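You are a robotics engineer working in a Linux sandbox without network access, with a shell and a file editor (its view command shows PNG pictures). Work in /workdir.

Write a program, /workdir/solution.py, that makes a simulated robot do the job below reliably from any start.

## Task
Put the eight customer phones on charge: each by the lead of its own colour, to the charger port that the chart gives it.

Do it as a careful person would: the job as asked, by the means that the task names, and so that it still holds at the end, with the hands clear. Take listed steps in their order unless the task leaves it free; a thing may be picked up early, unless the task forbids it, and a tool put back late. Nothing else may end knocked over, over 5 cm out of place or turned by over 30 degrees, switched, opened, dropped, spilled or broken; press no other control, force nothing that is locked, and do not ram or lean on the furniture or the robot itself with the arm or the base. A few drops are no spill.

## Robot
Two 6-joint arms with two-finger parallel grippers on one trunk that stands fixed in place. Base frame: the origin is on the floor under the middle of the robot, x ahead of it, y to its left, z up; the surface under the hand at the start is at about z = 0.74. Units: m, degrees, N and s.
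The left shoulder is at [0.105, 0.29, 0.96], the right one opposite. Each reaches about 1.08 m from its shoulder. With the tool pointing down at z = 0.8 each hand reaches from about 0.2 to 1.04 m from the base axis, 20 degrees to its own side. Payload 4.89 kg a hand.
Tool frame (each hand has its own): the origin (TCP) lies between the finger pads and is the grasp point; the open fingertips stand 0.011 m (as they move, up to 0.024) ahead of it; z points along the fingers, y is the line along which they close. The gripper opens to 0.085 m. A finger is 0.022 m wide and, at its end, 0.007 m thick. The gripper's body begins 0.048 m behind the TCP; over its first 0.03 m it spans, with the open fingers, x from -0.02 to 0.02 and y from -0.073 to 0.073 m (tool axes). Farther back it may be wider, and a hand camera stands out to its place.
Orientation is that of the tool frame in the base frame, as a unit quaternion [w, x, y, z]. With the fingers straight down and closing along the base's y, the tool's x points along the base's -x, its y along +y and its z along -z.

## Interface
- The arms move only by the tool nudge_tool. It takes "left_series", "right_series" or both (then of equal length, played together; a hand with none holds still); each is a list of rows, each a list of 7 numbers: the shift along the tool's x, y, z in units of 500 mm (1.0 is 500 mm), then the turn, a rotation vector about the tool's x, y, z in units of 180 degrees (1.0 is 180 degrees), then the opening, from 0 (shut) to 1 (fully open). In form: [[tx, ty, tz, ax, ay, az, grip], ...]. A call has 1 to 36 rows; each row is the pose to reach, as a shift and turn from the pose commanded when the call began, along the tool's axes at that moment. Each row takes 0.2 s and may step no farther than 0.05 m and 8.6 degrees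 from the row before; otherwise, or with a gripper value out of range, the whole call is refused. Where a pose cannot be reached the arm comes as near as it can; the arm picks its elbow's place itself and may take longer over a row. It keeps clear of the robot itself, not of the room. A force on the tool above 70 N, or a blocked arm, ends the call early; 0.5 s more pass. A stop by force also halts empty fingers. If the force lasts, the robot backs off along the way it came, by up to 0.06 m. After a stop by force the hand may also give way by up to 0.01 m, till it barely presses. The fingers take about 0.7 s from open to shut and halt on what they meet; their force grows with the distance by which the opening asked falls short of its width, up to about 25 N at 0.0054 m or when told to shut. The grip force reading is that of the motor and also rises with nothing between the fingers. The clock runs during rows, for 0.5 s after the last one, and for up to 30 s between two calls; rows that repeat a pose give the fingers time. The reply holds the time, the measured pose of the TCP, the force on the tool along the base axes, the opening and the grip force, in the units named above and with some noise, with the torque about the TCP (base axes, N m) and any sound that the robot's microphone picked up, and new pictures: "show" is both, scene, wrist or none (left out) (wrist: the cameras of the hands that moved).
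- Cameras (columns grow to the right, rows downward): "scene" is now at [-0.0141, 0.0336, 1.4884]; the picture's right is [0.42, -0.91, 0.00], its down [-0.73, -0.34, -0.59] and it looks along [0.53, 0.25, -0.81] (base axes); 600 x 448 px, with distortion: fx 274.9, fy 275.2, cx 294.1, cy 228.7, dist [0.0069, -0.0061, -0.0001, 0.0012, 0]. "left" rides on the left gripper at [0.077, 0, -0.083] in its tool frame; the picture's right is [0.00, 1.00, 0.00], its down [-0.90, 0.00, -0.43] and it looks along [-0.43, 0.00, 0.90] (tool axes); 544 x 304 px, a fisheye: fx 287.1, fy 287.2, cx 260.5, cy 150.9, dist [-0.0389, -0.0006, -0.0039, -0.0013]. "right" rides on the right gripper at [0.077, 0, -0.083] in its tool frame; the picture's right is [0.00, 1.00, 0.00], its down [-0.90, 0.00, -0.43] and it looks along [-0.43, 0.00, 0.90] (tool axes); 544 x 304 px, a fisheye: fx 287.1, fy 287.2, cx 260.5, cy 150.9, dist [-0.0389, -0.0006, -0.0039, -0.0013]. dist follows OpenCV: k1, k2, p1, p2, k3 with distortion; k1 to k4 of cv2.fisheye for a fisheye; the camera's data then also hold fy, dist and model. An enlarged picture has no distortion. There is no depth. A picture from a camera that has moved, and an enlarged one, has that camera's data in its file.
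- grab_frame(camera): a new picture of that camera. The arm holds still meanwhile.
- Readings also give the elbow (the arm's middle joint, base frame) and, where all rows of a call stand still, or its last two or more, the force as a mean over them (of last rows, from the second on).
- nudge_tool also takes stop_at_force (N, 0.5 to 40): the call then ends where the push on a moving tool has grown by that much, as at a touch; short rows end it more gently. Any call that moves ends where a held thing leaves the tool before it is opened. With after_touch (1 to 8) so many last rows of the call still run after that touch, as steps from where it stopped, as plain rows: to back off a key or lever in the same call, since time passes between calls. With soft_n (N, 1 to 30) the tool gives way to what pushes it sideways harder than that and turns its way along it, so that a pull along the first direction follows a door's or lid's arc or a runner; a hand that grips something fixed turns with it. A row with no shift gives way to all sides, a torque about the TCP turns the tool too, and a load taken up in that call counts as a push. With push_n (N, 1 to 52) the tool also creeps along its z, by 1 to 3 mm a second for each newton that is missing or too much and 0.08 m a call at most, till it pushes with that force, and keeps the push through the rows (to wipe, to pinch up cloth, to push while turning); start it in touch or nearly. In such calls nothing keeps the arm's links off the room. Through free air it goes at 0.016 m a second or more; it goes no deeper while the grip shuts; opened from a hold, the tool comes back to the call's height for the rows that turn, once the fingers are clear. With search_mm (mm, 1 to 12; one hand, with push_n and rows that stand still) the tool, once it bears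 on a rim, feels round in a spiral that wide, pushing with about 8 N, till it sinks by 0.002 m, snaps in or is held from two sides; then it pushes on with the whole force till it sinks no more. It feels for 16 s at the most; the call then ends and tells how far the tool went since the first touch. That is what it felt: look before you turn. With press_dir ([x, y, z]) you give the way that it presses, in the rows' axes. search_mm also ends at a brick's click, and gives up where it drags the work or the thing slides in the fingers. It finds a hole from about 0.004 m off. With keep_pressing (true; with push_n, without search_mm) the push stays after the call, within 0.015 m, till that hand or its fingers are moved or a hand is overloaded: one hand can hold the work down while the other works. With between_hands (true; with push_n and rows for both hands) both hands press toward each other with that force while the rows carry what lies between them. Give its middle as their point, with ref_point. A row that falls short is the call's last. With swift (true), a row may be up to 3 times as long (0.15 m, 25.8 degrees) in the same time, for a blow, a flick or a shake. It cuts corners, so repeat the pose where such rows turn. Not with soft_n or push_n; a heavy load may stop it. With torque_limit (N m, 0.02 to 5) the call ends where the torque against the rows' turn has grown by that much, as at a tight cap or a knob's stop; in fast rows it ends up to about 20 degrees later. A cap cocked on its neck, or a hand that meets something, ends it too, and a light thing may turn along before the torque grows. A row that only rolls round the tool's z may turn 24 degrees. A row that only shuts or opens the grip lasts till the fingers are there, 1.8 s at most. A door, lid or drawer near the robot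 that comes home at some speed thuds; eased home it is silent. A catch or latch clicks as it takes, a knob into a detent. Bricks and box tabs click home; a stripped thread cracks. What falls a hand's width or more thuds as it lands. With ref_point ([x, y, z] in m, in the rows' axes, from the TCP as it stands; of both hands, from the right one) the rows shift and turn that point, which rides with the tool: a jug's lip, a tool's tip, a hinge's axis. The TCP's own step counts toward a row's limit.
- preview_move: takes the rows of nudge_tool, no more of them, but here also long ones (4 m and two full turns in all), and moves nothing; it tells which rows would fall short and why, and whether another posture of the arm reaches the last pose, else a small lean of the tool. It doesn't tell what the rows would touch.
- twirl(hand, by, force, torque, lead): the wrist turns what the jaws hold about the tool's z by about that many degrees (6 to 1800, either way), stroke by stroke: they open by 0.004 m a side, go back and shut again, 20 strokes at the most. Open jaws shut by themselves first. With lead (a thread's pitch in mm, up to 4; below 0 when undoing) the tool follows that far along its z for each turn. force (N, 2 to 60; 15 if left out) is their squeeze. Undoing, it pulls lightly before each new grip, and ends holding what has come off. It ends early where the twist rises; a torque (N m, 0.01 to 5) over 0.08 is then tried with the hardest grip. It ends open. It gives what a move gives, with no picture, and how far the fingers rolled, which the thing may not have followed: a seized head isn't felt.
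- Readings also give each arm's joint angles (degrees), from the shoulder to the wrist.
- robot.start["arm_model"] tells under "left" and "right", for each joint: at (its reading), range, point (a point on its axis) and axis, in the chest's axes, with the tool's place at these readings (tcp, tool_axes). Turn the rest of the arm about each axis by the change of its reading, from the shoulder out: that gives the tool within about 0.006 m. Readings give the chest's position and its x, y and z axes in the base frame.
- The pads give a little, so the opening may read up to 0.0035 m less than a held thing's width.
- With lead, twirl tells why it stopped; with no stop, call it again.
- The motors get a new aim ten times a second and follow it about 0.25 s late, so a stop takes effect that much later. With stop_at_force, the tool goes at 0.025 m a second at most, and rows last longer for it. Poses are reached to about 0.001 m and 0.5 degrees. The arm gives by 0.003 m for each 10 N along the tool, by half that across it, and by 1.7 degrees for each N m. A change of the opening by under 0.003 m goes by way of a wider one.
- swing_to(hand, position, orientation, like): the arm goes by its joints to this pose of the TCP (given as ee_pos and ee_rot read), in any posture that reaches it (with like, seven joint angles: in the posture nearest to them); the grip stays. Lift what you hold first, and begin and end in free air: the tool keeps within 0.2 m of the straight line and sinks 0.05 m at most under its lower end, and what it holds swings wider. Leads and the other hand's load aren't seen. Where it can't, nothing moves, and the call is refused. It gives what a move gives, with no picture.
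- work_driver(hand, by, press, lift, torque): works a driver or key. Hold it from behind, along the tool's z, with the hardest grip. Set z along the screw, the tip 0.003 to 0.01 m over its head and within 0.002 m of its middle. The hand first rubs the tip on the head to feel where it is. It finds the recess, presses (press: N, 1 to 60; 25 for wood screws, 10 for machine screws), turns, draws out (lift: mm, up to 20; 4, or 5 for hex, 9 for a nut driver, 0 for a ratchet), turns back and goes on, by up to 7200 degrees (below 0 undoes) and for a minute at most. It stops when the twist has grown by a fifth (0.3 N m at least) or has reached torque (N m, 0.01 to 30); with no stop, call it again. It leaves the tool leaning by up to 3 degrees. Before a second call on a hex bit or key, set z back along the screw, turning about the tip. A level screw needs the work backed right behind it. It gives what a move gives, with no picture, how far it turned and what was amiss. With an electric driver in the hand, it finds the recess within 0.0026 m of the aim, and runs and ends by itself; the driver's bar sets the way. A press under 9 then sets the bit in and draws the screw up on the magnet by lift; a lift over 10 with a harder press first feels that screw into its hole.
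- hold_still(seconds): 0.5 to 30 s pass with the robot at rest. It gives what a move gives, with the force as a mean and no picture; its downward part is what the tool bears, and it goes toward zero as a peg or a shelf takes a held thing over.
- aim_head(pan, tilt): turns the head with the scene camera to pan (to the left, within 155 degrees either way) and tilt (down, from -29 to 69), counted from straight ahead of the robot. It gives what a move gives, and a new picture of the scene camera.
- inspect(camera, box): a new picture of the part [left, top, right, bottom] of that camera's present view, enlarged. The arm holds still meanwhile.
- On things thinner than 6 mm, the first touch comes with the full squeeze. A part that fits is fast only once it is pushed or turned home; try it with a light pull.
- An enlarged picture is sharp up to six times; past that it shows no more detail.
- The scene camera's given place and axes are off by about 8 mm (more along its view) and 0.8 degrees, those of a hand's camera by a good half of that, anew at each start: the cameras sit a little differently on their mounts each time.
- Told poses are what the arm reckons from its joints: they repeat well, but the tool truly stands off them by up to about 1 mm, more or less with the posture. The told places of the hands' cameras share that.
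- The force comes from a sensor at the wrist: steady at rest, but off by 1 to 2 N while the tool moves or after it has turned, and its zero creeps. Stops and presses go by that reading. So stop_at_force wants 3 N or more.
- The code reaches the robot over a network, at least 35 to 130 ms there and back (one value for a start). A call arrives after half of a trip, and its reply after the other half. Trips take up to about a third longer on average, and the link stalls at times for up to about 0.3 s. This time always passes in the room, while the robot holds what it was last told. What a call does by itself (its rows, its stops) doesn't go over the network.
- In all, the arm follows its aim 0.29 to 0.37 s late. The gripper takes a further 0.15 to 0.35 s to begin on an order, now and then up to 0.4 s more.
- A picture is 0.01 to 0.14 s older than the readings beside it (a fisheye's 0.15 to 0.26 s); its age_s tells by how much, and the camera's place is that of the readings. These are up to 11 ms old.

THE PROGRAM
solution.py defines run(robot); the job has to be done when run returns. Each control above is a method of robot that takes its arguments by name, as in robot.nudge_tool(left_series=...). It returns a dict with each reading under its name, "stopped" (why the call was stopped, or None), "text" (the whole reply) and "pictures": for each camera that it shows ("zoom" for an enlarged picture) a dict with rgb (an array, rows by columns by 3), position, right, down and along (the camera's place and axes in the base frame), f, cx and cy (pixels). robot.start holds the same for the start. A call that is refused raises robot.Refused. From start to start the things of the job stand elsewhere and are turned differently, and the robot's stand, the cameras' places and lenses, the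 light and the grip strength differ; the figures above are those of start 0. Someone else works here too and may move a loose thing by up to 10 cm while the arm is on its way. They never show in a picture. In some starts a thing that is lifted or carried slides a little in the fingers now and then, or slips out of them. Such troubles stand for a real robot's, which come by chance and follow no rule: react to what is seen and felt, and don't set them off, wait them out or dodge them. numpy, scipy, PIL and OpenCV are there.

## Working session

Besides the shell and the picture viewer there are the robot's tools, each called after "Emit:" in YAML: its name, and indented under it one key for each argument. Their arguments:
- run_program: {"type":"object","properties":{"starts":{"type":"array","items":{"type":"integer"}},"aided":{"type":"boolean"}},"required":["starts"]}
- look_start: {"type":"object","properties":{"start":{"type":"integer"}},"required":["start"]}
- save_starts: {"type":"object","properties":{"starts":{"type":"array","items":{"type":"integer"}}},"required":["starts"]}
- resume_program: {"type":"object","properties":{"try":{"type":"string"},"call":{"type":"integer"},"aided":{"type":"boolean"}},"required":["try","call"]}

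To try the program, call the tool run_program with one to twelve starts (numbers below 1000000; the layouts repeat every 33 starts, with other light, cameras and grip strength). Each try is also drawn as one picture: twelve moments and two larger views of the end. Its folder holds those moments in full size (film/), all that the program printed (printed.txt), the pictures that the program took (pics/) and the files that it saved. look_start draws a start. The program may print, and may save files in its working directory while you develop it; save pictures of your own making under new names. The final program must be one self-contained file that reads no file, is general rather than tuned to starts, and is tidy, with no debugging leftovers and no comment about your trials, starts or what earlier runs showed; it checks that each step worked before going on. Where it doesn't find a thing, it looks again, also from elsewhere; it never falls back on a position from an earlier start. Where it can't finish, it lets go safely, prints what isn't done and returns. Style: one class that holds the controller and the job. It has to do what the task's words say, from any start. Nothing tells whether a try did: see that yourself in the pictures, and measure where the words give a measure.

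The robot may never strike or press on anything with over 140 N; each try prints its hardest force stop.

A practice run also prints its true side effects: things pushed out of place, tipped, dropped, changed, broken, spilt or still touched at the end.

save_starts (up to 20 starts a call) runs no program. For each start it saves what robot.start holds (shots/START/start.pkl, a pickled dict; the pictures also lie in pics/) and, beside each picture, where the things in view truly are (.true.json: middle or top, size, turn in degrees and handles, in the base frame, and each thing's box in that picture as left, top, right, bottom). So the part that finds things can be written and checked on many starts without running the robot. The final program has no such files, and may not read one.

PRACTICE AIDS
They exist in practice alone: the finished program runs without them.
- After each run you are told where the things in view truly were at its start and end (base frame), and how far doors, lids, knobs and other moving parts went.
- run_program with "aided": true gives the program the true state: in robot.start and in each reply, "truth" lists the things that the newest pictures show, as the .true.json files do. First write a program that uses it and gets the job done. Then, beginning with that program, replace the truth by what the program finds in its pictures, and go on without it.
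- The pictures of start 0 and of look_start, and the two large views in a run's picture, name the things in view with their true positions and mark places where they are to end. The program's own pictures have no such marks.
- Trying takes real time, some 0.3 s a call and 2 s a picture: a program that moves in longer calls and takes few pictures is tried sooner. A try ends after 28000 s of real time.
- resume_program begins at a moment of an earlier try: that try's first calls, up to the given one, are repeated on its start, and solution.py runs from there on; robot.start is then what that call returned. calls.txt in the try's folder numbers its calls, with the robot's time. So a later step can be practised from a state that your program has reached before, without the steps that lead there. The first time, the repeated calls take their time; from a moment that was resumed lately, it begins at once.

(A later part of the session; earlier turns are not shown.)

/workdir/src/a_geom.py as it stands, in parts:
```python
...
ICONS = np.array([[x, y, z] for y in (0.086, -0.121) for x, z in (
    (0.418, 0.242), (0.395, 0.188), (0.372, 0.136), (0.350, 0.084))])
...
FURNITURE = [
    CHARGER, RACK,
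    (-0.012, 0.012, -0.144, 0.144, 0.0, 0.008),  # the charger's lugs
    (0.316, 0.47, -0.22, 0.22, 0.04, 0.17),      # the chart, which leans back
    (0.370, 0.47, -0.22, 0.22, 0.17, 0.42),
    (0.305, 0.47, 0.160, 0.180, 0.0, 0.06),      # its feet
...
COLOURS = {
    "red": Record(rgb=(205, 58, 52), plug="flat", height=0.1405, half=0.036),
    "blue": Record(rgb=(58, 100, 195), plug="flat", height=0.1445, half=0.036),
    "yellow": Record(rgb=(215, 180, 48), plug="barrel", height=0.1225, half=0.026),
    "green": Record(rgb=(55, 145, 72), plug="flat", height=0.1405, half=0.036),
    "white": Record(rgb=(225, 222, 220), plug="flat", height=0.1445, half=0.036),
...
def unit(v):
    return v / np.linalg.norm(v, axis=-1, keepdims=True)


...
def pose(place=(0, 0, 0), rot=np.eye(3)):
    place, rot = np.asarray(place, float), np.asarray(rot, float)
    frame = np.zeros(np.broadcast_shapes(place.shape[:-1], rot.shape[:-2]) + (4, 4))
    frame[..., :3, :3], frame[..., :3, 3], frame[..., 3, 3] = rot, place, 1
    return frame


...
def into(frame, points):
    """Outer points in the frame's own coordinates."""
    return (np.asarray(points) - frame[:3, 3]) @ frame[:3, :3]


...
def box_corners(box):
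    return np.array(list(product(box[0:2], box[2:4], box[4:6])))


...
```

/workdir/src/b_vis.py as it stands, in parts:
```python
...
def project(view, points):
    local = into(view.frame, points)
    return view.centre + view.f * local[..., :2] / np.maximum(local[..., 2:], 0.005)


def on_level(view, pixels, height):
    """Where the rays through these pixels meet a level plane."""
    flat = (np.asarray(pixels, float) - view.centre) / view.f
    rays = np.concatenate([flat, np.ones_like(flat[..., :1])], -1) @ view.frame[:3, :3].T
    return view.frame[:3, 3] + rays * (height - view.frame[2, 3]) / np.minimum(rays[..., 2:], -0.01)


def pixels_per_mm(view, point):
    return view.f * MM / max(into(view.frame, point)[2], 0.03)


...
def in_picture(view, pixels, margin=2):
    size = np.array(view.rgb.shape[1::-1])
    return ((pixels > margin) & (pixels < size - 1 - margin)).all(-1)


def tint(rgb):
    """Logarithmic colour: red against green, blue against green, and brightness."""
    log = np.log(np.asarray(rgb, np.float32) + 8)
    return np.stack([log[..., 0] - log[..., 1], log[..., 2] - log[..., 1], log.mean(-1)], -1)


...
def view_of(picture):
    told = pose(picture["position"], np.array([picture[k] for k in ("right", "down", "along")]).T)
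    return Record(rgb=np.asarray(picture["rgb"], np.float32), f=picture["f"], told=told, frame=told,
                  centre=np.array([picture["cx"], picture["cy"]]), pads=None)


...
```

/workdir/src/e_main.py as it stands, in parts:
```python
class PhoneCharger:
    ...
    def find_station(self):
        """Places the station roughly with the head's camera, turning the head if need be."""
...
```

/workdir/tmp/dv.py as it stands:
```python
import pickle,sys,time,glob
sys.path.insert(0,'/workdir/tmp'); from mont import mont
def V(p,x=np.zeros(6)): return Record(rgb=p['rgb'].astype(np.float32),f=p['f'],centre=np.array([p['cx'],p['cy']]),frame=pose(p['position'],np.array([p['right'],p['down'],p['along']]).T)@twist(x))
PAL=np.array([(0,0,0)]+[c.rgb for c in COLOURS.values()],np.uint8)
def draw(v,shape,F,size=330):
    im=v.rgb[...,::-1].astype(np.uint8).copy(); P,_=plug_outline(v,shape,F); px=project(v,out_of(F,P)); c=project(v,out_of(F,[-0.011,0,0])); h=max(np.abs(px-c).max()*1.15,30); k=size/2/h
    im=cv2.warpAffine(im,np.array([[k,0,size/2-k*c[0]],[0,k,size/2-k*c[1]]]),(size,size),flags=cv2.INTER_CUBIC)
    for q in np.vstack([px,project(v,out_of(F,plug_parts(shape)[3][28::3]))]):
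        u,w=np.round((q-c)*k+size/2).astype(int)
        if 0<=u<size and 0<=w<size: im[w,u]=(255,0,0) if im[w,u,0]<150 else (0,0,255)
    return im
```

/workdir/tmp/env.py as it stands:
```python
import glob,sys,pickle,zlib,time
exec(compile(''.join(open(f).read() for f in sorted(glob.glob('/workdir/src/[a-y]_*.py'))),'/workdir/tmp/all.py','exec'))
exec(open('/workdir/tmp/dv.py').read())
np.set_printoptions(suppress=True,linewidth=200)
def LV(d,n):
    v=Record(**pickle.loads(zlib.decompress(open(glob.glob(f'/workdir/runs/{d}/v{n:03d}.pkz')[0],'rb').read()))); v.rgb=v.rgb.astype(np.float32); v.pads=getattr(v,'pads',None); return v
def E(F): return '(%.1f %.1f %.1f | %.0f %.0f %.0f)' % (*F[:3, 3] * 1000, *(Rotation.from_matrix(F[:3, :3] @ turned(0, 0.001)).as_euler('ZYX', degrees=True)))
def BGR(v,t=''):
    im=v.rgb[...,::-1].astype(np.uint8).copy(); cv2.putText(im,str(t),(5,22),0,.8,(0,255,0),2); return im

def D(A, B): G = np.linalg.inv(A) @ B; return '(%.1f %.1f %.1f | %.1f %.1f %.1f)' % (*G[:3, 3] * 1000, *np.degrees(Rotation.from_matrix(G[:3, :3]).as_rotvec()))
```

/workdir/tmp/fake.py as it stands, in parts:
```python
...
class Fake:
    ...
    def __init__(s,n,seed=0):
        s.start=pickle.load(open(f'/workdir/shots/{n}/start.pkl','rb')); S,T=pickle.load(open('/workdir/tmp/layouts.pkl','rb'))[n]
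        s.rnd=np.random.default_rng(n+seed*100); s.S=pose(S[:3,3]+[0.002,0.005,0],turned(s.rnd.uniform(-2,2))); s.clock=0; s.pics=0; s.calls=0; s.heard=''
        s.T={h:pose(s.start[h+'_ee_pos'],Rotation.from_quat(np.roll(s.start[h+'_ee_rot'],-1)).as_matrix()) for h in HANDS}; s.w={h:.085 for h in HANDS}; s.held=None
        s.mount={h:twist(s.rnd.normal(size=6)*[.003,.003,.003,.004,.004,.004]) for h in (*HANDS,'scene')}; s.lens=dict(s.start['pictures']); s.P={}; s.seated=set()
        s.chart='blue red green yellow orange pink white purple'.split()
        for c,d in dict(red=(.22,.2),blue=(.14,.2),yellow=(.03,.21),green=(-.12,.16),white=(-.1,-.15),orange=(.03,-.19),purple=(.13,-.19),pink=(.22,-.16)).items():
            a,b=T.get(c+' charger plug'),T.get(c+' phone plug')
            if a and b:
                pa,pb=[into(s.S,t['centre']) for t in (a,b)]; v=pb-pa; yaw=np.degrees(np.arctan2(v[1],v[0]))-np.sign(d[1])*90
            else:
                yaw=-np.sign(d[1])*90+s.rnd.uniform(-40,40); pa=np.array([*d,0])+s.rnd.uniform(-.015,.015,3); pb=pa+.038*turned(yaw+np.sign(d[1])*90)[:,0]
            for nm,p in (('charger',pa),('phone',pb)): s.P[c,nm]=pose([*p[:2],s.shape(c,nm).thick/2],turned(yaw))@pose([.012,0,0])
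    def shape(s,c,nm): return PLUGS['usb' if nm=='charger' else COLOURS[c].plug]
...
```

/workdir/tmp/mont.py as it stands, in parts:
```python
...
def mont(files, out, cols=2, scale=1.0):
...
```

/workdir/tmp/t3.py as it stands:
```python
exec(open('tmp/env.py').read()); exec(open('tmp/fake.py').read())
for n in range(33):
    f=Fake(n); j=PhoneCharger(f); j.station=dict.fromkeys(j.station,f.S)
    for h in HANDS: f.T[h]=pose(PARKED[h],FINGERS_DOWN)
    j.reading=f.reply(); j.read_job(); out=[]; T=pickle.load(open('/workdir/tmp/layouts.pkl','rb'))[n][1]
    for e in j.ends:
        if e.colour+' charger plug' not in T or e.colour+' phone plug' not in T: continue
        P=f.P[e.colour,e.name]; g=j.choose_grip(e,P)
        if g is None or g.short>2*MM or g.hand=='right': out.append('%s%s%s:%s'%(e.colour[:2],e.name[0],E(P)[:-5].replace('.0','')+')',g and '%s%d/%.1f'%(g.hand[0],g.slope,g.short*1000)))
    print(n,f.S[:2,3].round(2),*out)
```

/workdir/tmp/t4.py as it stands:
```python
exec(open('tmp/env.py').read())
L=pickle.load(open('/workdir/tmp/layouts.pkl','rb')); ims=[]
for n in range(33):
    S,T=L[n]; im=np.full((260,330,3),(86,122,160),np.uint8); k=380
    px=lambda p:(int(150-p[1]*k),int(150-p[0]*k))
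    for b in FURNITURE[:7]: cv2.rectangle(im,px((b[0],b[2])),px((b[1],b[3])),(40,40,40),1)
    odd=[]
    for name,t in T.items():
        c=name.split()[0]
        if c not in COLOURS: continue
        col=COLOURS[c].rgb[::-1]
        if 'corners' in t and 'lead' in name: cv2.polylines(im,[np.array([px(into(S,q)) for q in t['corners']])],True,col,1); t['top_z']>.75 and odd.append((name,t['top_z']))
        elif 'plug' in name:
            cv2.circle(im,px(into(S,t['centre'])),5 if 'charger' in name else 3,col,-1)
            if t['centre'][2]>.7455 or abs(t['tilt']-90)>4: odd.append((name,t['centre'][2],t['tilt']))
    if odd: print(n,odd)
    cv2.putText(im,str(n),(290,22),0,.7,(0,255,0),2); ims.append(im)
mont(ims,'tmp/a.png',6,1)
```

View /workdir/tmp/a.png

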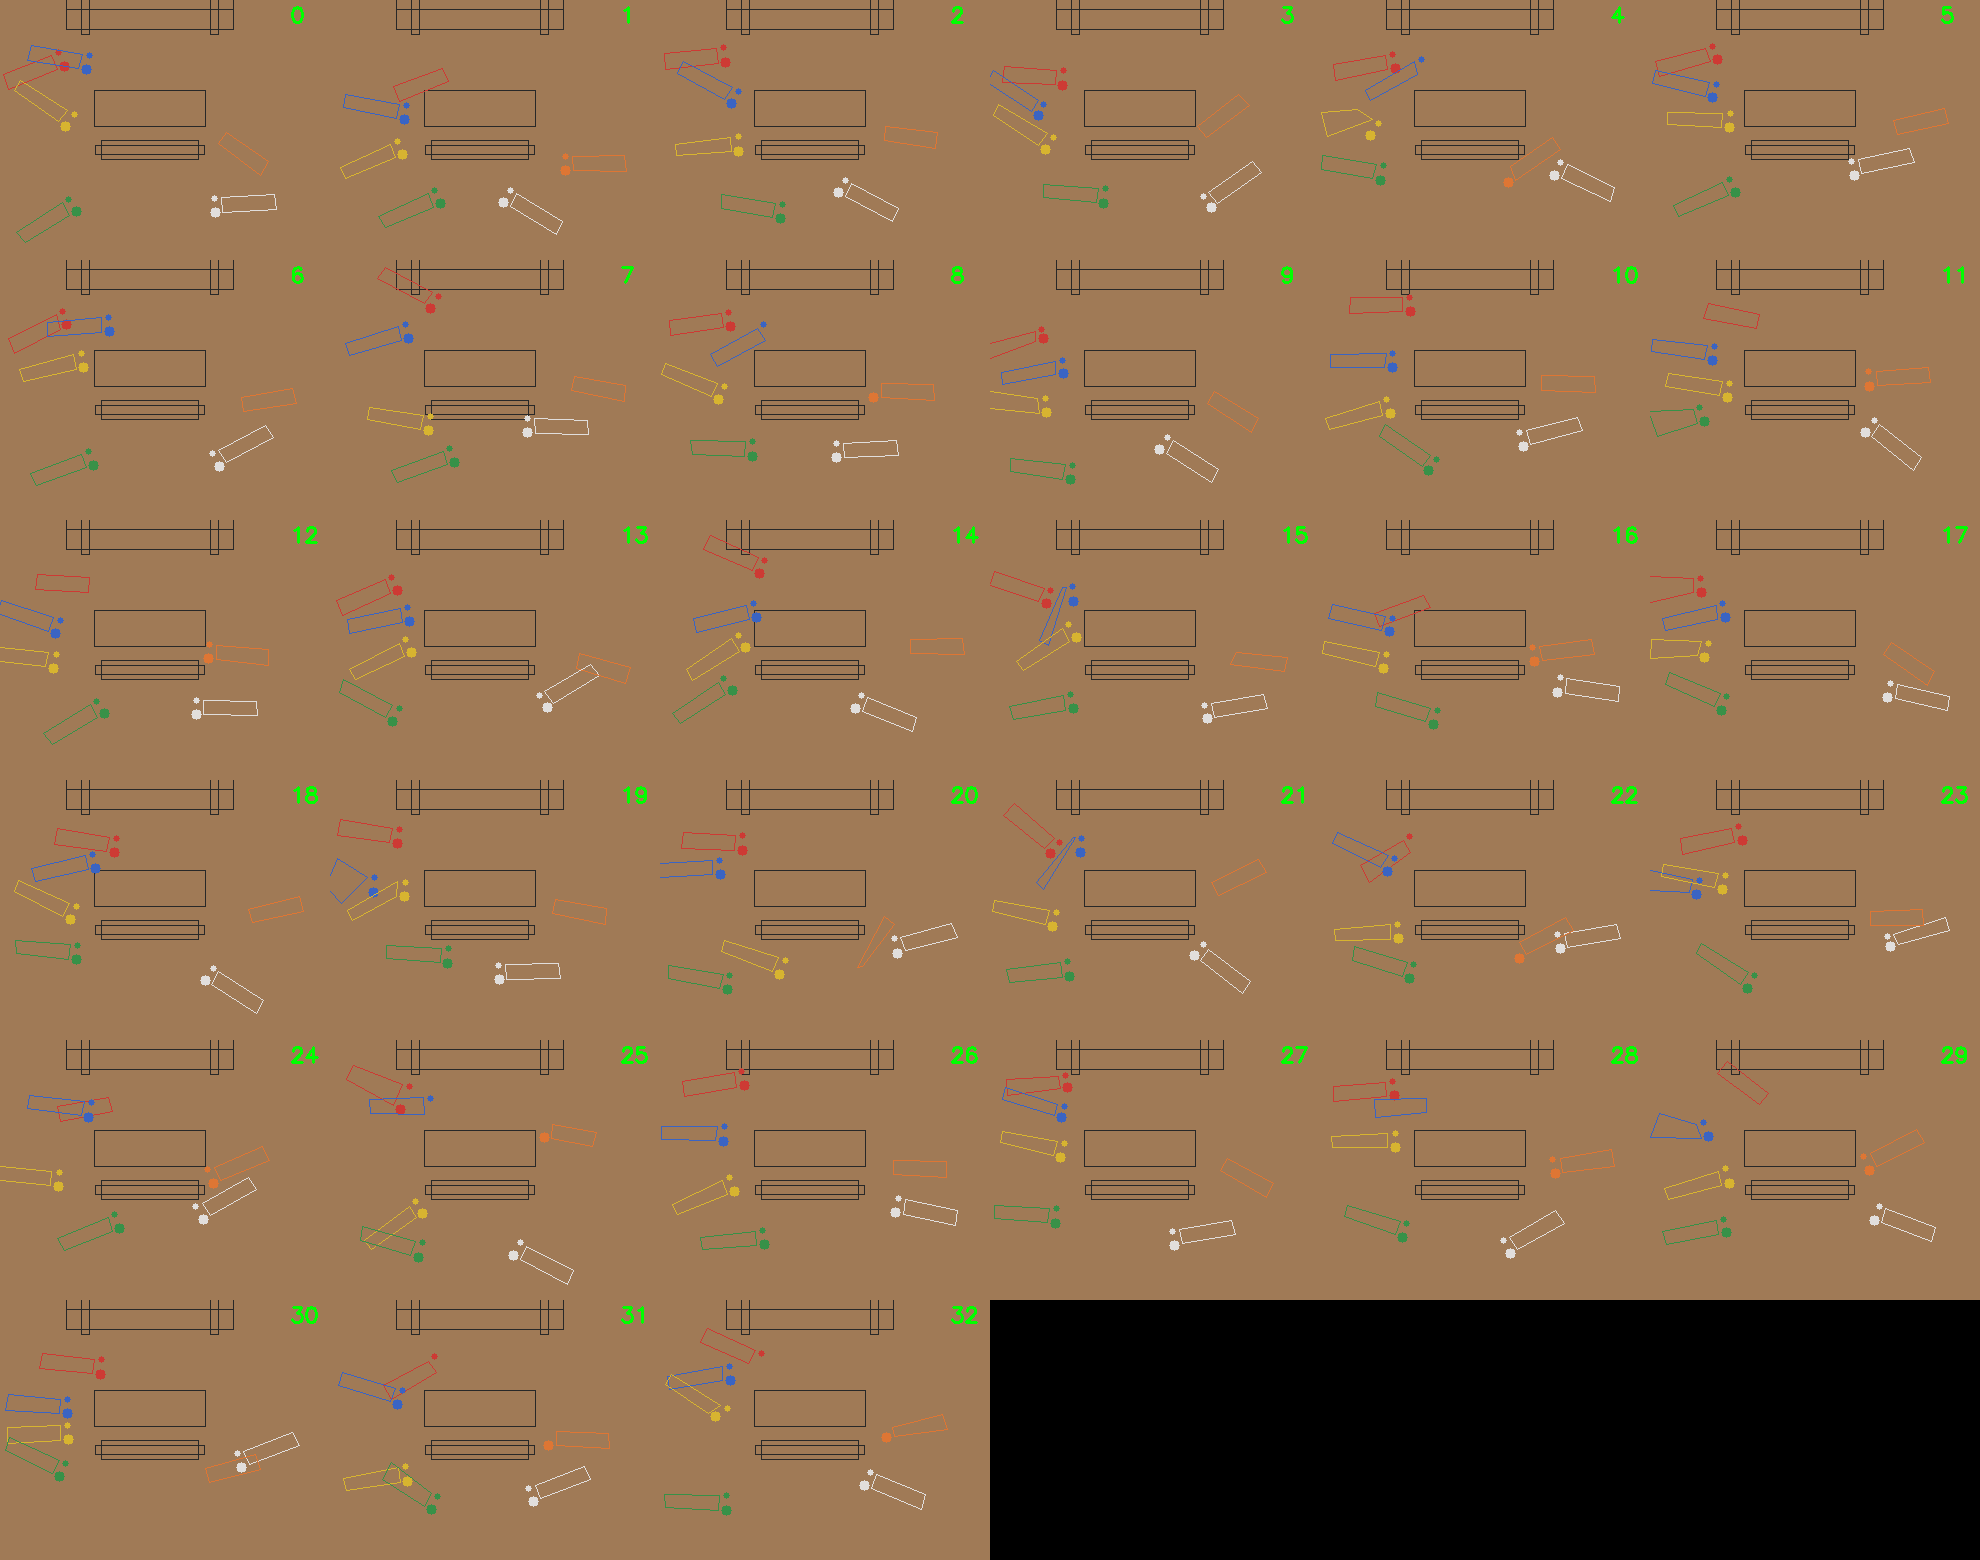

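```bash
cd /workdir && grep -h calibrated runs/009*/log.txt; ls shots/7 shots/7/pics; python - <<'EOF'
exec(open('tmp/env.py').read())
import json
L=pickle.load(open('/workdir/tmp/layouts.pkl','rb'))
for n in (0,1,5,7,14,24):
    S,T=L[n]; print(n,S[:2,3].round(3),[(k,t.get('centre') or t.get('top')) for k,t in T.items() if k.split()[0] not in COLOURS or k in('red phone','pink phone')])
print(open(glob.glob('shots/7/pics/*scene.true.json')[0]).read()[:1500])
EOF
```

```text
[14 18 40] calibrated left (527.2 205.1 740.7 | 0.0 0.0 -0.2) (2.1 4.6 -3.0 | -0.1 -0.2 0.1)
[14 20 43] calibrated left (678.3 254.5 739.9 | 0.0 0.0 0.3) (4.0 5.1 3.3 | -0.0 0.1 -0.1)
[14 19 40] calibrated left (528.0 303.7 740.5 | 0.0 0.0 0.0) (2.8 -0.0 -6.8 | 0.2 0.1 -0.1)
[14 19 42] calibrated left (677.4 304.9 740.4 | 0.0 0.0 -0.0) (-1.5 2.1 -2.1 | 0.0 0.2 0.0)
shots/7:
pics
start.pkl

shots/7/pics:
000_left.json
000_left.png
000_left.true.json
000_right.json
000_right.png
000_right.true.json
000_scene.json
000_scene.png
000_scene.true.json
0 [0.525 0.19 ] []
1 [0.695 0.25 ] []
5 [0.51  0.305] []
7 [0.6   0.295] []
14 [0.505 0.22 ] []
24 [0.63 0.19] []
{"time_s": 0.0, "things": [{"name": "red lead", "centre": [0.931, 0.501, 0.742], "corners": [[0.879, 0.442, 0.744], [0.909, 0.419, 0.744], [0.976, 0.544, 0.742], [0.945, 0.565, 0.742]], "top_z": 0.744, "box": [253, 170, 282, 185]}, {"name": "red charger plug", "centre": [0.867, 0.426, 0.744], "size": [0.017, 0.009, 0.041], "yaw": -35.0, "tilt": 90, "foot_top_z": [0.74, 0.749]}, {"name": "red phone plug", "centre": [0.899, 0.404, 0.744], "size": [0.008, 0.013, 0.036], "yaw": 63.0, "tilt": 90, "foot_top_z": [0.74, 0.748]}, {"name": "blue lead", "centre": [0.78, 0.582, 0.742], "corners": [[0.743, 0.638, 0.742], [0.784, 0.501, 0.744], [0.821, 0.51, 0.744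], [0.775, 0.649, 0.742]], "top_z": 0.744, "box": [213, 191, 252, 200]}, {"name": "blue charger plug", "centre": [0.789, 0.482, 0.744], "size": [0.017, 0.009, 0.041], "yaw": 16.0, "tilt": 90, "foot_top_z": [0.74, 0.749], "box": [250, 197, 257, 201]}, {"name": "blue phone plug", "centre": [0.826, 0.492, 0.744], "size": [0.008, 0.013, 0.036], "yaw": 104.0, "tilt": 90, "foot_top_z": [0.74, 0.748]}, {"name": "yellow lead", "centre": [0.579, 0.526, 0.742], "corners": [[0.548, 0.451, 0.744], [0.585, 0.443, 0.745], [0.607, 0.586, 0.742], [0.574, 0.592, 0.742]], "top_z": 0.745, "box": [201, 224, 240, 245]}, {"name": "yellow charger plug", "centre": [0.545, 0.431, 0.744], "size": [0.017, 0.009, 0.041], "yaw": -9.0, "tilt": 90, "foot_top_z": [0.74, 0.749], "box": [233, 244, 245, 251]}, {"name": "yellow phone plug", "centre": [0.582, 0.424, 
```

```bash
cd /workdir && python - <<'EOF'
exec(open('tmp/env.py').read())
L=pickle.load(open('/workdir/tmp/layouts.pkl','rb'))
for n in range(33):
    st=pickle.load(open(f'shots/{n}/start.pkl','rb')); S,q=find_station(view_of(st['pictures']['scene'])); print(n,S[:2,3].round(3),L[n][0][:2,3],end=';'); L[n]=(pose(S[:3,3]),L[n][1])
pickle.dump(L,open('/workdir/tmp/layouts.pkl','wb'))
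EOF
sed -i 's/+\[0.002,0.005,0\],turned(s.rnd.uniform(-2,2))/,turned(s.rnd.uniform(-.3,.3))/' tmp/fake.py; echo; python tmp/t3.py; python tmp/t4.py >/dev/null
```

```text
0 [0.53 0.18] [0.525 0.19 ];1 [0.695 0.25 ] [0.695 0.25 ];2 [0.625 0.195] [0.625 0.195];3 [0.685 0.175] [0.68  0.175];4 [0.515 0.3  ] [0.515 0.3  ];5 [0.51  0.305] [0.51  0.305];6 [0.65  0.255] [0.645 0.245];7 [0.6   0.295] [0.6   0.295];8 [0.68  0.285] [0.675 0.285];9 [0.575 0.245] [0.58 0.24];10 [0.52  0.275] [0.52 0.27];11 [0.57  0.195] [0.57  0.195];12 [0.635 0.33 ] [0.635 0.33 ];13 [0.575 0.245] [0.575 0.245];14 [0.505 0.22 ] [0.505 0.22 ];15 [0.54 0.26] [0.54 0.26];16 [0.64  0.245] [0.64  0.245];17 [0.62  0.245] [0.62  0.245];18 [0.54 0.26] [0.54 0.26];19 [0.61 0.19] [0.61 0.19];20 [0.635 0.29 ] [0.635 0.29 ];21 [0.52  0.345] [0.52  0.345];22 [0.62 0.19] [0.62 0.19];23 [0.62 0.34] [0.62 0.34];24 [0.63 0.19] [0.63 0.19];25 [0.525 0.2  ] [0.525 0.2  ];26 [0.515 0.195] [0.515 0.195];27 [0.545 0.24 ] [0.545 0.24 ];28 [0.62  0.195] [0.62  0.195];29 [0.555 0.345] [0.555 0.345];30 [0.525 0.215] [0.525 0.215];31 [0.58 0.24] [0.58 0.24];32 [0.575 0.275] [0.575 0.275];
0 [0.53 0.18] rep(256.3 239.7 3.9 | -66):None
1 [0.7  0.25]
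2 [0.63 0.2 ] rep(270 215.8 3.9 | -82):None
3 [0.69 0.18]
4 [0.52 0.3 ]
5 [0.51 0.31] rep(278.2 218 3.9 | -68):None whp(-32.9 -123.2 3.9 | 102 ):None
6 [0.65 0.26] rep(258.3 207.3 3.9 | -74):None blc(202 85 4.5 | -86):None yec(109.3 152.2 4.5 | -79 ):None yep(146.3 159.2 5 | -79 ):None
7 [0.6 0.3] rep(292.3 98.7 3.9 | -125):None yep(-20.1 117.2 5 | -101):None whp(-21.8 -113 3.9 | 88):None
8 [0.68 0.29] rep(253.6 202.6 3.9 | -81):None
9 [0.58 0.25]
10 [0.52 0.28] rec(260.3 138.8 4.5 | -87):None rep(298.3 140.6 3.9 | -87):None
11 [0.57 0.2 ] yep(68.1 173.5 5 | -100):None
12 [0.64 0.33]
13 [0.58 0.25] rep(250 222.2 3.9 | -65):None blc(130.9 172.7 4.5 | -80):None yec(51.8 167.9 4.5 | -65):None
14 [0.51 0.22] rep(278.2 121.8 3.9 | -111):None blc(135 135.1 4.5 | -73):None blp(171 145.9 3.9 | -73):None
15 [0.54 0.26] yec(100.9 152.2 4.5 | -62 ):None yep(135 170.1 5 | -62 ):None
16 [0.64 0.25] blc(107.9 195.4 4.5 | -106):None
17 [0.62 0.25] rep(242.5 249.1 3.9 | -87):None
18 [0.54 0.26] rec(202.3 82.3 4.5 | -97):None blc(164.4 131.4 4.5 | -78):None blp(201.4 139.5 3.9 | -78):None
19 [0.61 0.19] rep(263.3 200.3 3.9 | -97):None yec(86.9 188.1 4.5 | -94):None yep(124.9 185.1 5 | -94):None grc(-87.7 72.9 4.5 | -93):None grp(-49.7 71 3.9 | -93):None
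20 [0.64 0.29] rep(255.7 152.6 3.9 | -94):None
21 [0.52 0.35]
22 [0.62 0.19]
23 [0.62 0.34] rep(275.1 148.8 3.9 | -76):None
24 [0.63 0.19] grp(-60.4 82.9 3.9 | -67 ):None whp(-49.8 -110.7 3.9 | 120):None orp(48.5 -139.9 5 | 113 ):None
25 [0.53 0.2 ] rep(258.5 189.5 3.9 | -108):None
26 [0.52 0.2 ] rec(276.5 161.3 4.5 | -78):None rep(314.5 169.3 3.9 | -78):None
27 [0.55 0.24] rec(271.6 177.6 4.5 | -79):None rep(303.6 183.6 3.9 | -79):None
28 [0.62 0.2 ] rec(250.3 186.2 4.5 | -83):None rep(288.3 191 3.9 | -83):None yec(111.7 184.6 4.5 | -90):None yep(149.7 184.4 5 | -90):None
29 [0.56 0.35] orp(90.9 -151.1 5 | 119):None
30 [0.53 0.22] rec(199 118.6 4.5 | -93):None
31 [0.58 0.24]
32 [0.58 0.28]
```

```bash
cd /workdir && cat > tmp/t5.py <<'EOF'
exec(open('tmp/env.py').read())
L=pickle.load(open('/workdir/tmp/layouts.pkl','rb')); ims=[]
for n in map(int,sys.argv[1:]):
    st=pickle.load(open(f'shots/{n}/start.pkl','rb')); v=view_of(st['pictures']['scene']); S=L[n][0]; v.frame=np.linalg.inv(S)@v.frame
    c=project(v,np.array([.17,.08,.05])); k=2.6; im=cv2.warpAffine(BGR(v),np.array([[k,0,300-k*c[0]],[0,k,260-k*c[1]]]),(600,520),flags=cv2.INTER_CUBIC)
    px=lambda P:((project(v,np.array(P))-c)*k+[300,260]).astype(np.int32)
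    for b in FURNITURE[:2]+FURNITURE[5:7]: cv2.polylines(im,[cv2.convexHull(px(box_corners(b)))],True,(0,255,0))
    cv2.polylines(im,[px([(-.3,.378,0),(.47,.378,0),(.47,-.3,0)])],False,(0,255,0))
    for q in px(ICONS): cv2.circle(im,tuple(q),2,(0,0,255))
    cv2.putText(im,str(n),(5,22),0,.8,(0,255,0),2); ims.append(im)
mont(ims,'tmp/a.png',3,1)
EOF
python tmp/t5.py 7 14 29 24 12 4
```

```text
(no output)
```

View /workdir/tmp/a.png

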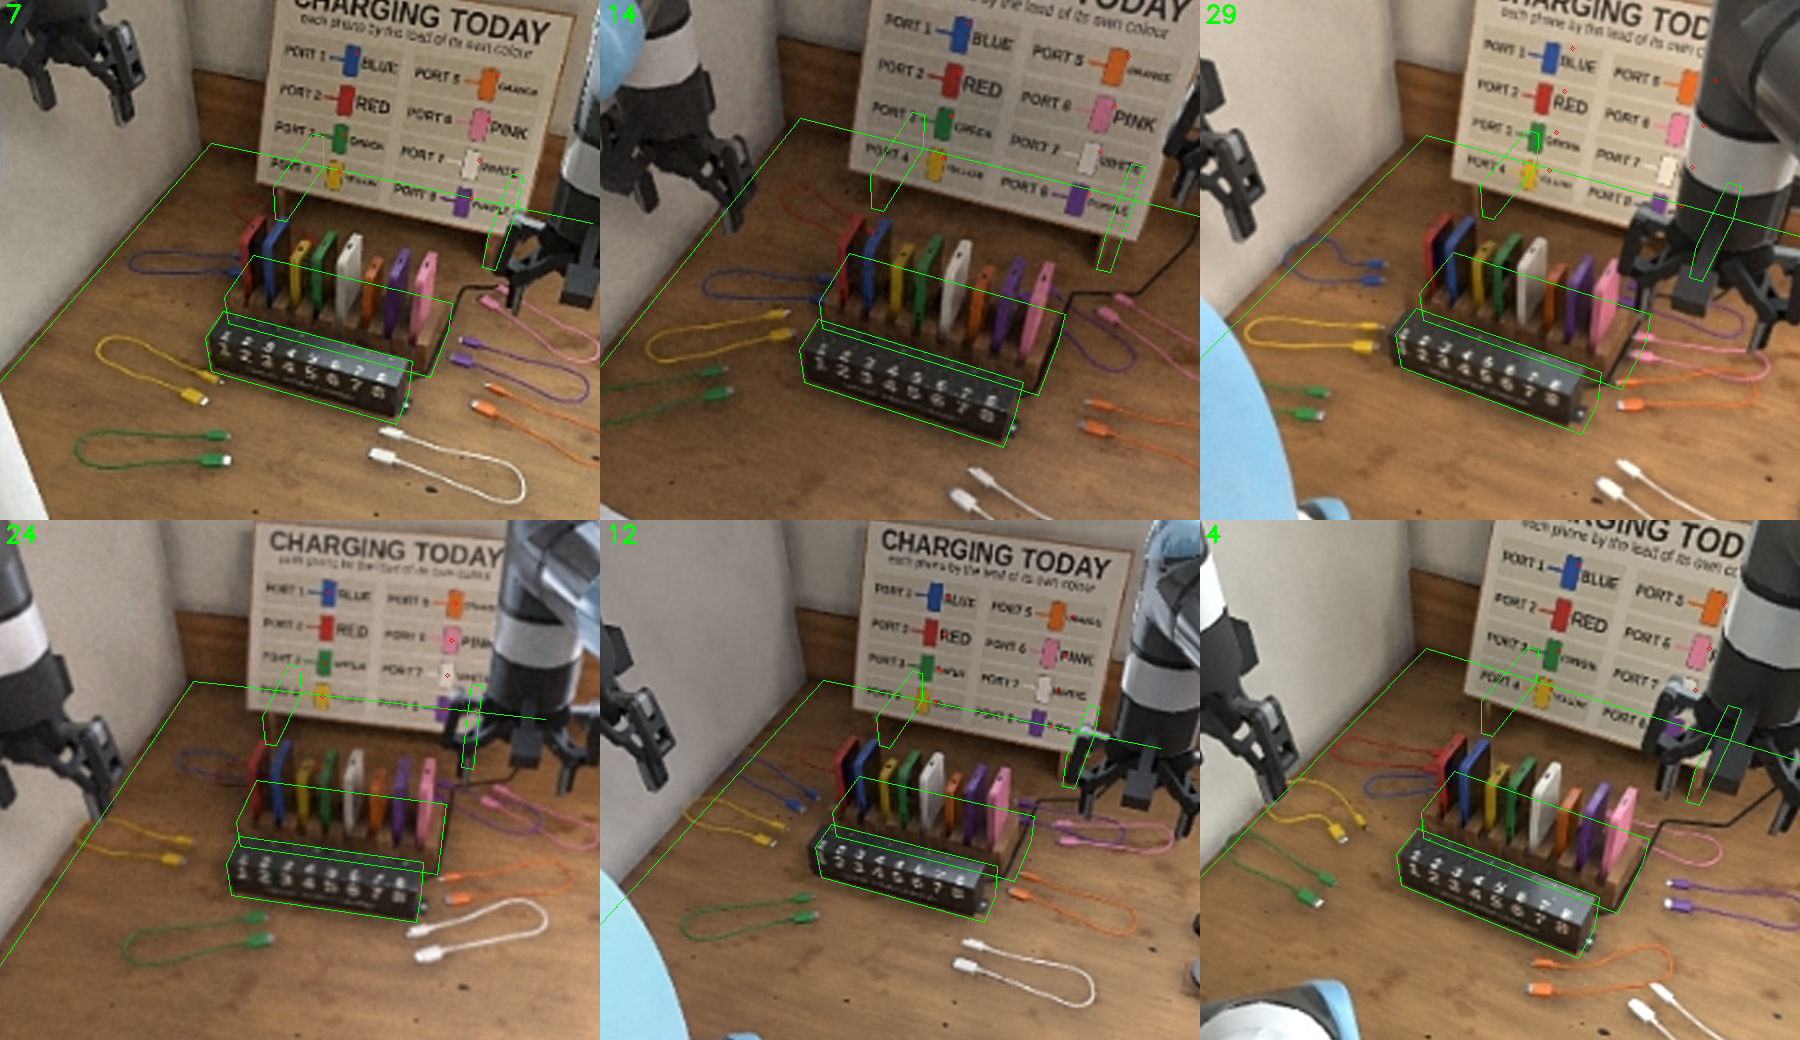

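```bash
cd /workdir && python - <<'EOF'
exec(open('tmp/env.py').read())
L=pickle.load(open('/workdir/tmp/layouts.pkl','rb')); o=np.array([.5275,.2045])
for n in range(33):
    S,T=L[n]; S[:2,3]=o+.05*np.round((S[:2,3]+[.002,.011]-o)/.05)
    m=[(into(S,t['corners'])[:,1].max(),k) for k,t in T.items() if 'corners' in t]; print(n,'%.3f'%max(m)[0],end='; ')
pickle.dump(L,open('/workdir/tmp/layouts.pkl','wb'))
ims=[]
for d in ('009_start0','009_start1','009_start8'):
    seen=[]
    for f in sorted(glob.glob(f'runs/{d}/v*.pkz')):
        n=int(f[-7:-4]); v=LV(d,n)
        if hasattr(v,'hidden') and v.frame[2,3]>.3:
            c=on_level(v,np.array(v.rgb.shape[1::-1])/2,0)
            if c[0]>.15 and all(np.linalg.norm(c-q)>.05 for q in seen):
                seen.append(c); im=BGR(v,f'{d[-1]} v{n}'); im=np.clip(im*1.25,0,255).astype(np.uint8); px=lambda P:project(v,np.array(P)).astype(np.int32); print(d,n,v.frame[:3,3].round(2))
                for b in FURNITURE[5:7]: cv2.polylines(im,[px([(b[1],b[2],0),(b[0],b[2],0),(b[0],b[3],0),(b[1],b[3],0)])],False,(0,255,0))
                cv2.polylines(im,[px([(.418,.22,.242),(.332,.22,.043),(.332,-.22,.043),(.418,-.22,.242)])],False,(255,0,0))
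                cv2.polylines(im,[px([(-.3,.378,0),(.47,.378,0),(.47,-.3,0)])],False,(0,255,0))
                for q in px(ICONS): cv2.circle(im,tuple(q),2,(0,0,255))
                ims.append(im)
mont(ims[:6],'tmp/a.png',3,1)
EOF
```

```text
0 0.371; 1 0.362; 2 0.372; 3 0.366; 4 0.390; 5 0.387; 6 0.362; 7 0.345; 8 0.372; 9 0.390; 10 0.345; 11 0.391; 12 0.387; 13 0.367; 14 0.321; 15 0.393; 16 0.376; 17 0.389; 18 0.362; 19 0.393; 20 0.377; 21 0.378; 22 0.342; 23 0.388; 24 0.386; 25 0.360; 26 0.380; 27 0.369; 28 0.355; 29 0.390; 30 0.390; 31 0.357; 32 0.354; 009_start0 10 [0.17 0.16 0.4 ]
009_start0 14 [0.22 0.03 0.4 ]
009_start0 20 [ 0.14 -0.22  0.4 ]
009_start1 10 [0.16 0.22 0.4 ]
009_start1 46 [ 0.2  -0.01  0.39]
009_start1 60 [0.2  0.02 0.39]
009_start8 10 [0.15 0.22 0.4 ]
009_start8 27 [0.24 0.06 0.4 ]
```

View /workdir/tmp/a.png

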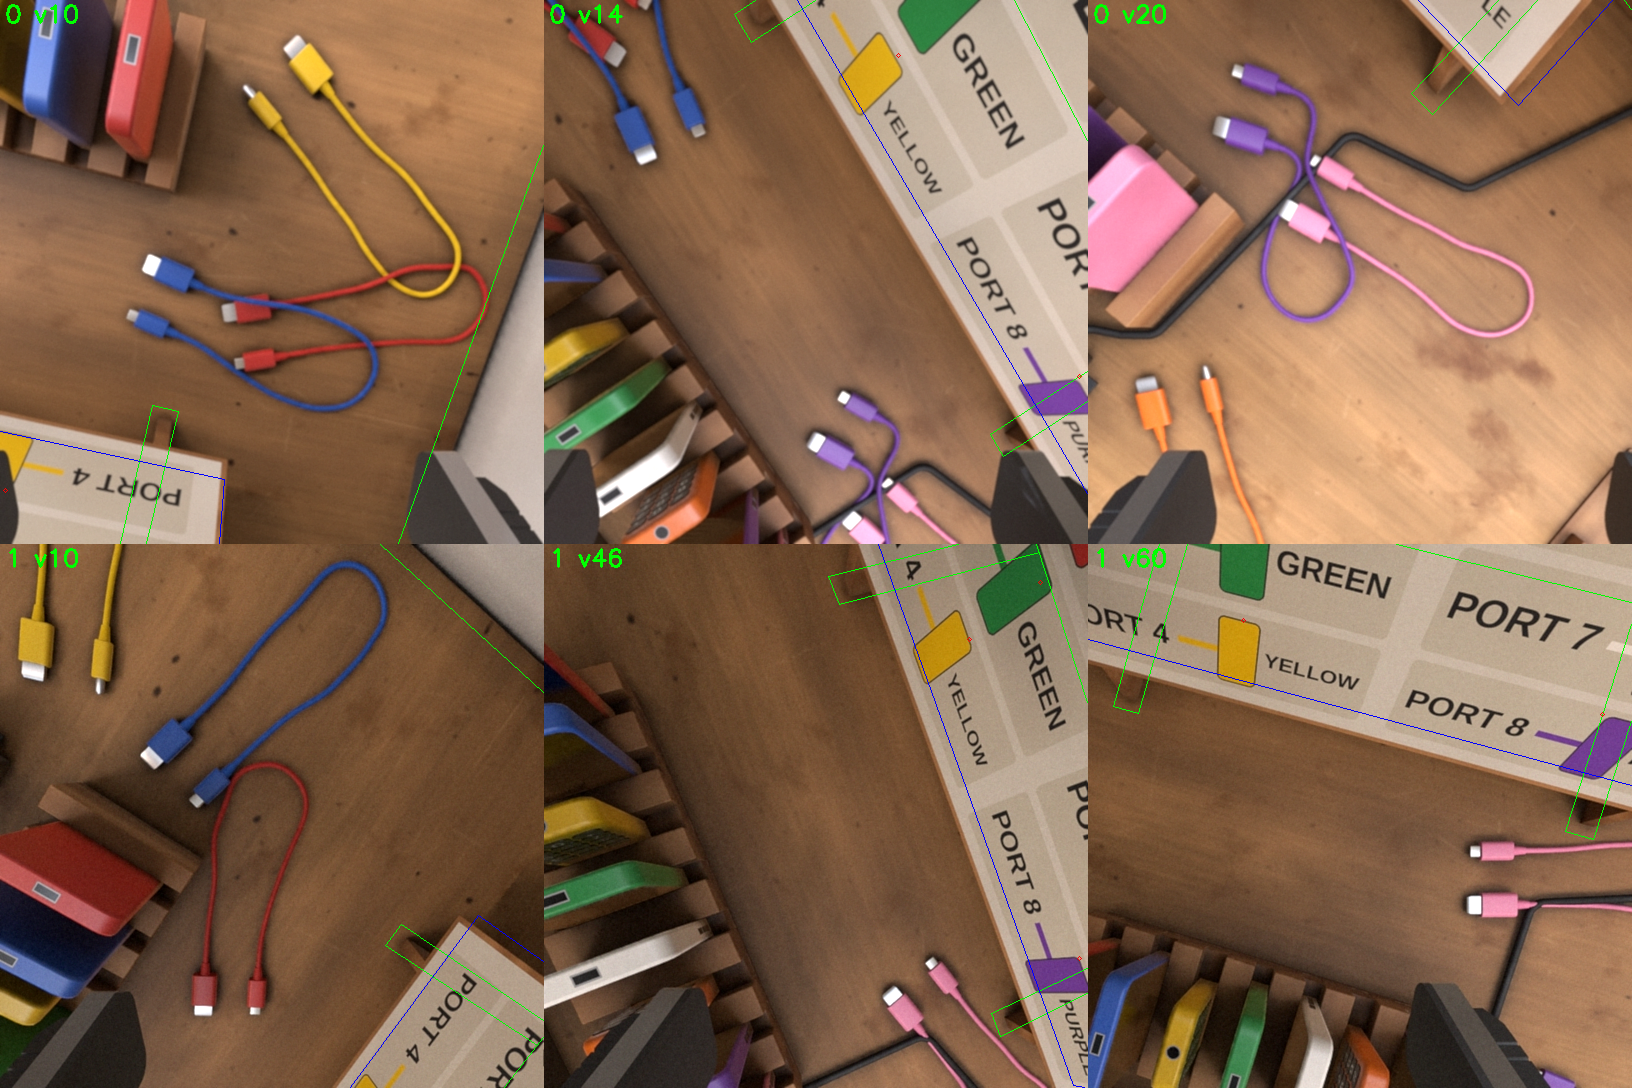

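```bash
cd /workdir && cat > tmp/t2.py <<'EOF'
exec(open('tmp/env.py').read())
chart='blue red green yellow orange pink white purple'.split(); rays={k:[] for k in range(8)}
for d in glob.glob('runs/00[89]_start*'):
    for f in sorted(glob.glob(f'{d}/v*.pkz')):
        v=LV(d[5:],int(f[-7:-4])); scene=v.frame[2,3]>.7
        if scene and int(f[-7:-4])!=1: continue
        t=None
        for k,c in enumerate(chart):
            P=ICONS[k]
            if c=='white' or into(v.frame,P)[2]<.05: continue
            q=project(v,P); r=pixels_per_mm(v,P)*45
            if not in_picture(v,q,0): continue
            if t is None: t=tint(cv2.GaussianBlur(v.rgb,(0,0),1))
            m=(np.linalg.norm(t[...,:2]-tint(COLOURS[c].rgb)[:2]*(1.3 if c!='pink' else 1),axis=-1)<.55*np.linalg.norm(tint(COLOURS[c].rgb)[:2])).astype(np.uint8)
            m=cv2.morphologyEx(m,cv2.MORPH_OPEN,cv2.getStructuringElement(2,(int(r/45*9)|1,)*2)); n,l,st,ce=cv2.connectedComponentsWithStats(m)
            for i in range(1,n):
                x,y,w,h,a=st[i]
                if np.linalg.norm(ce[i]-q)<r*.7 and x>0 and y>0 and x+w<m.shape[1] and y+h<m.shape[0] and 300<a/(r/45)**2<1700: rays[k].append((v.frame[:3,3],unit(v.frame[:3,:3]@np.append((ce[i]-v.centre)/v.f,1)),.1 if scene else 1))
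for k,R in rays.items():
    if len(R)<2: continue
    A=[(np.eye(3)-np.outer(d,d))*w for o,d,w in R]; P=np.linalg.lstsq(np.vstack(A),np.concatenate([a@r[0] for a,r in zip(A,R)]),rcond=None)[0]
    print(chart[k],len(R),sum(r[2]==1 for r in R),P.round(3),ICONS[k],np.round([np.linalg.norm(a@(P-r[0]))*1000 for a,r in zip(A,R)],1).max(),np.linalg.svd(np.vstack(A))[1][-1].round(2))
v=LV('009_start0',10); w=LV('009_start1',10); u=LV('009_start0',20)
for z in (.03,.04,.05,.06): print(z,on_level(v,[226,461],z).round(3),on_level(w,[460,373],z).round(3),on_level(u,[1508-1088,103],z).round(3))
EOF
python tmp/t2.py
```

```text
blue 8 0 [0.31  0.069 0.295] [0.418 0.086 0.242] 0.5 0.02
red 8 0 [0.295 0.071 0.245] [0.395 0.086 0.188] 0.4 0.02
green 13 5 [0.35  0.083 0.148] [0.372 0.086 0.136] 1.9 0.4
yellow 26 18 [0.327 0.083 0.097] [0.35  0.086 0.084] 1.9 0.53
orange 8 0 [ 0.306 -0.117  0.299] [ 0.418 -0.121  0.242] 0.7 0.02
pink 8 0 [ 0.291 -0.116  0.249] [ 0.395 -0.121  0.188] 0.6 0.02
purple 18 10 [ 0.327 -0.119  0.096] [ 0.35  -0.121  0.084] 2.1 0.9
0.03 [0.324 0.22  0.03 ] [0.327 0.212 0.03 ] [ 0.335 -0.214  0.03 ]
0.04 [0.319 0.218 0.04 ] [0.323 0.212 0.04 ] [ 0.33  -0.214  0.04 ]
0.05 [0.315 0.217 0.05 ] [0.318 0.212 0.05 ] [ 0.324 -0.214  0.05 ]
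0.06 [0.311 0.215 0.06 ] [0.314 0.212 0.06 ] [ 0.319 -0.215  0.06 ]
```

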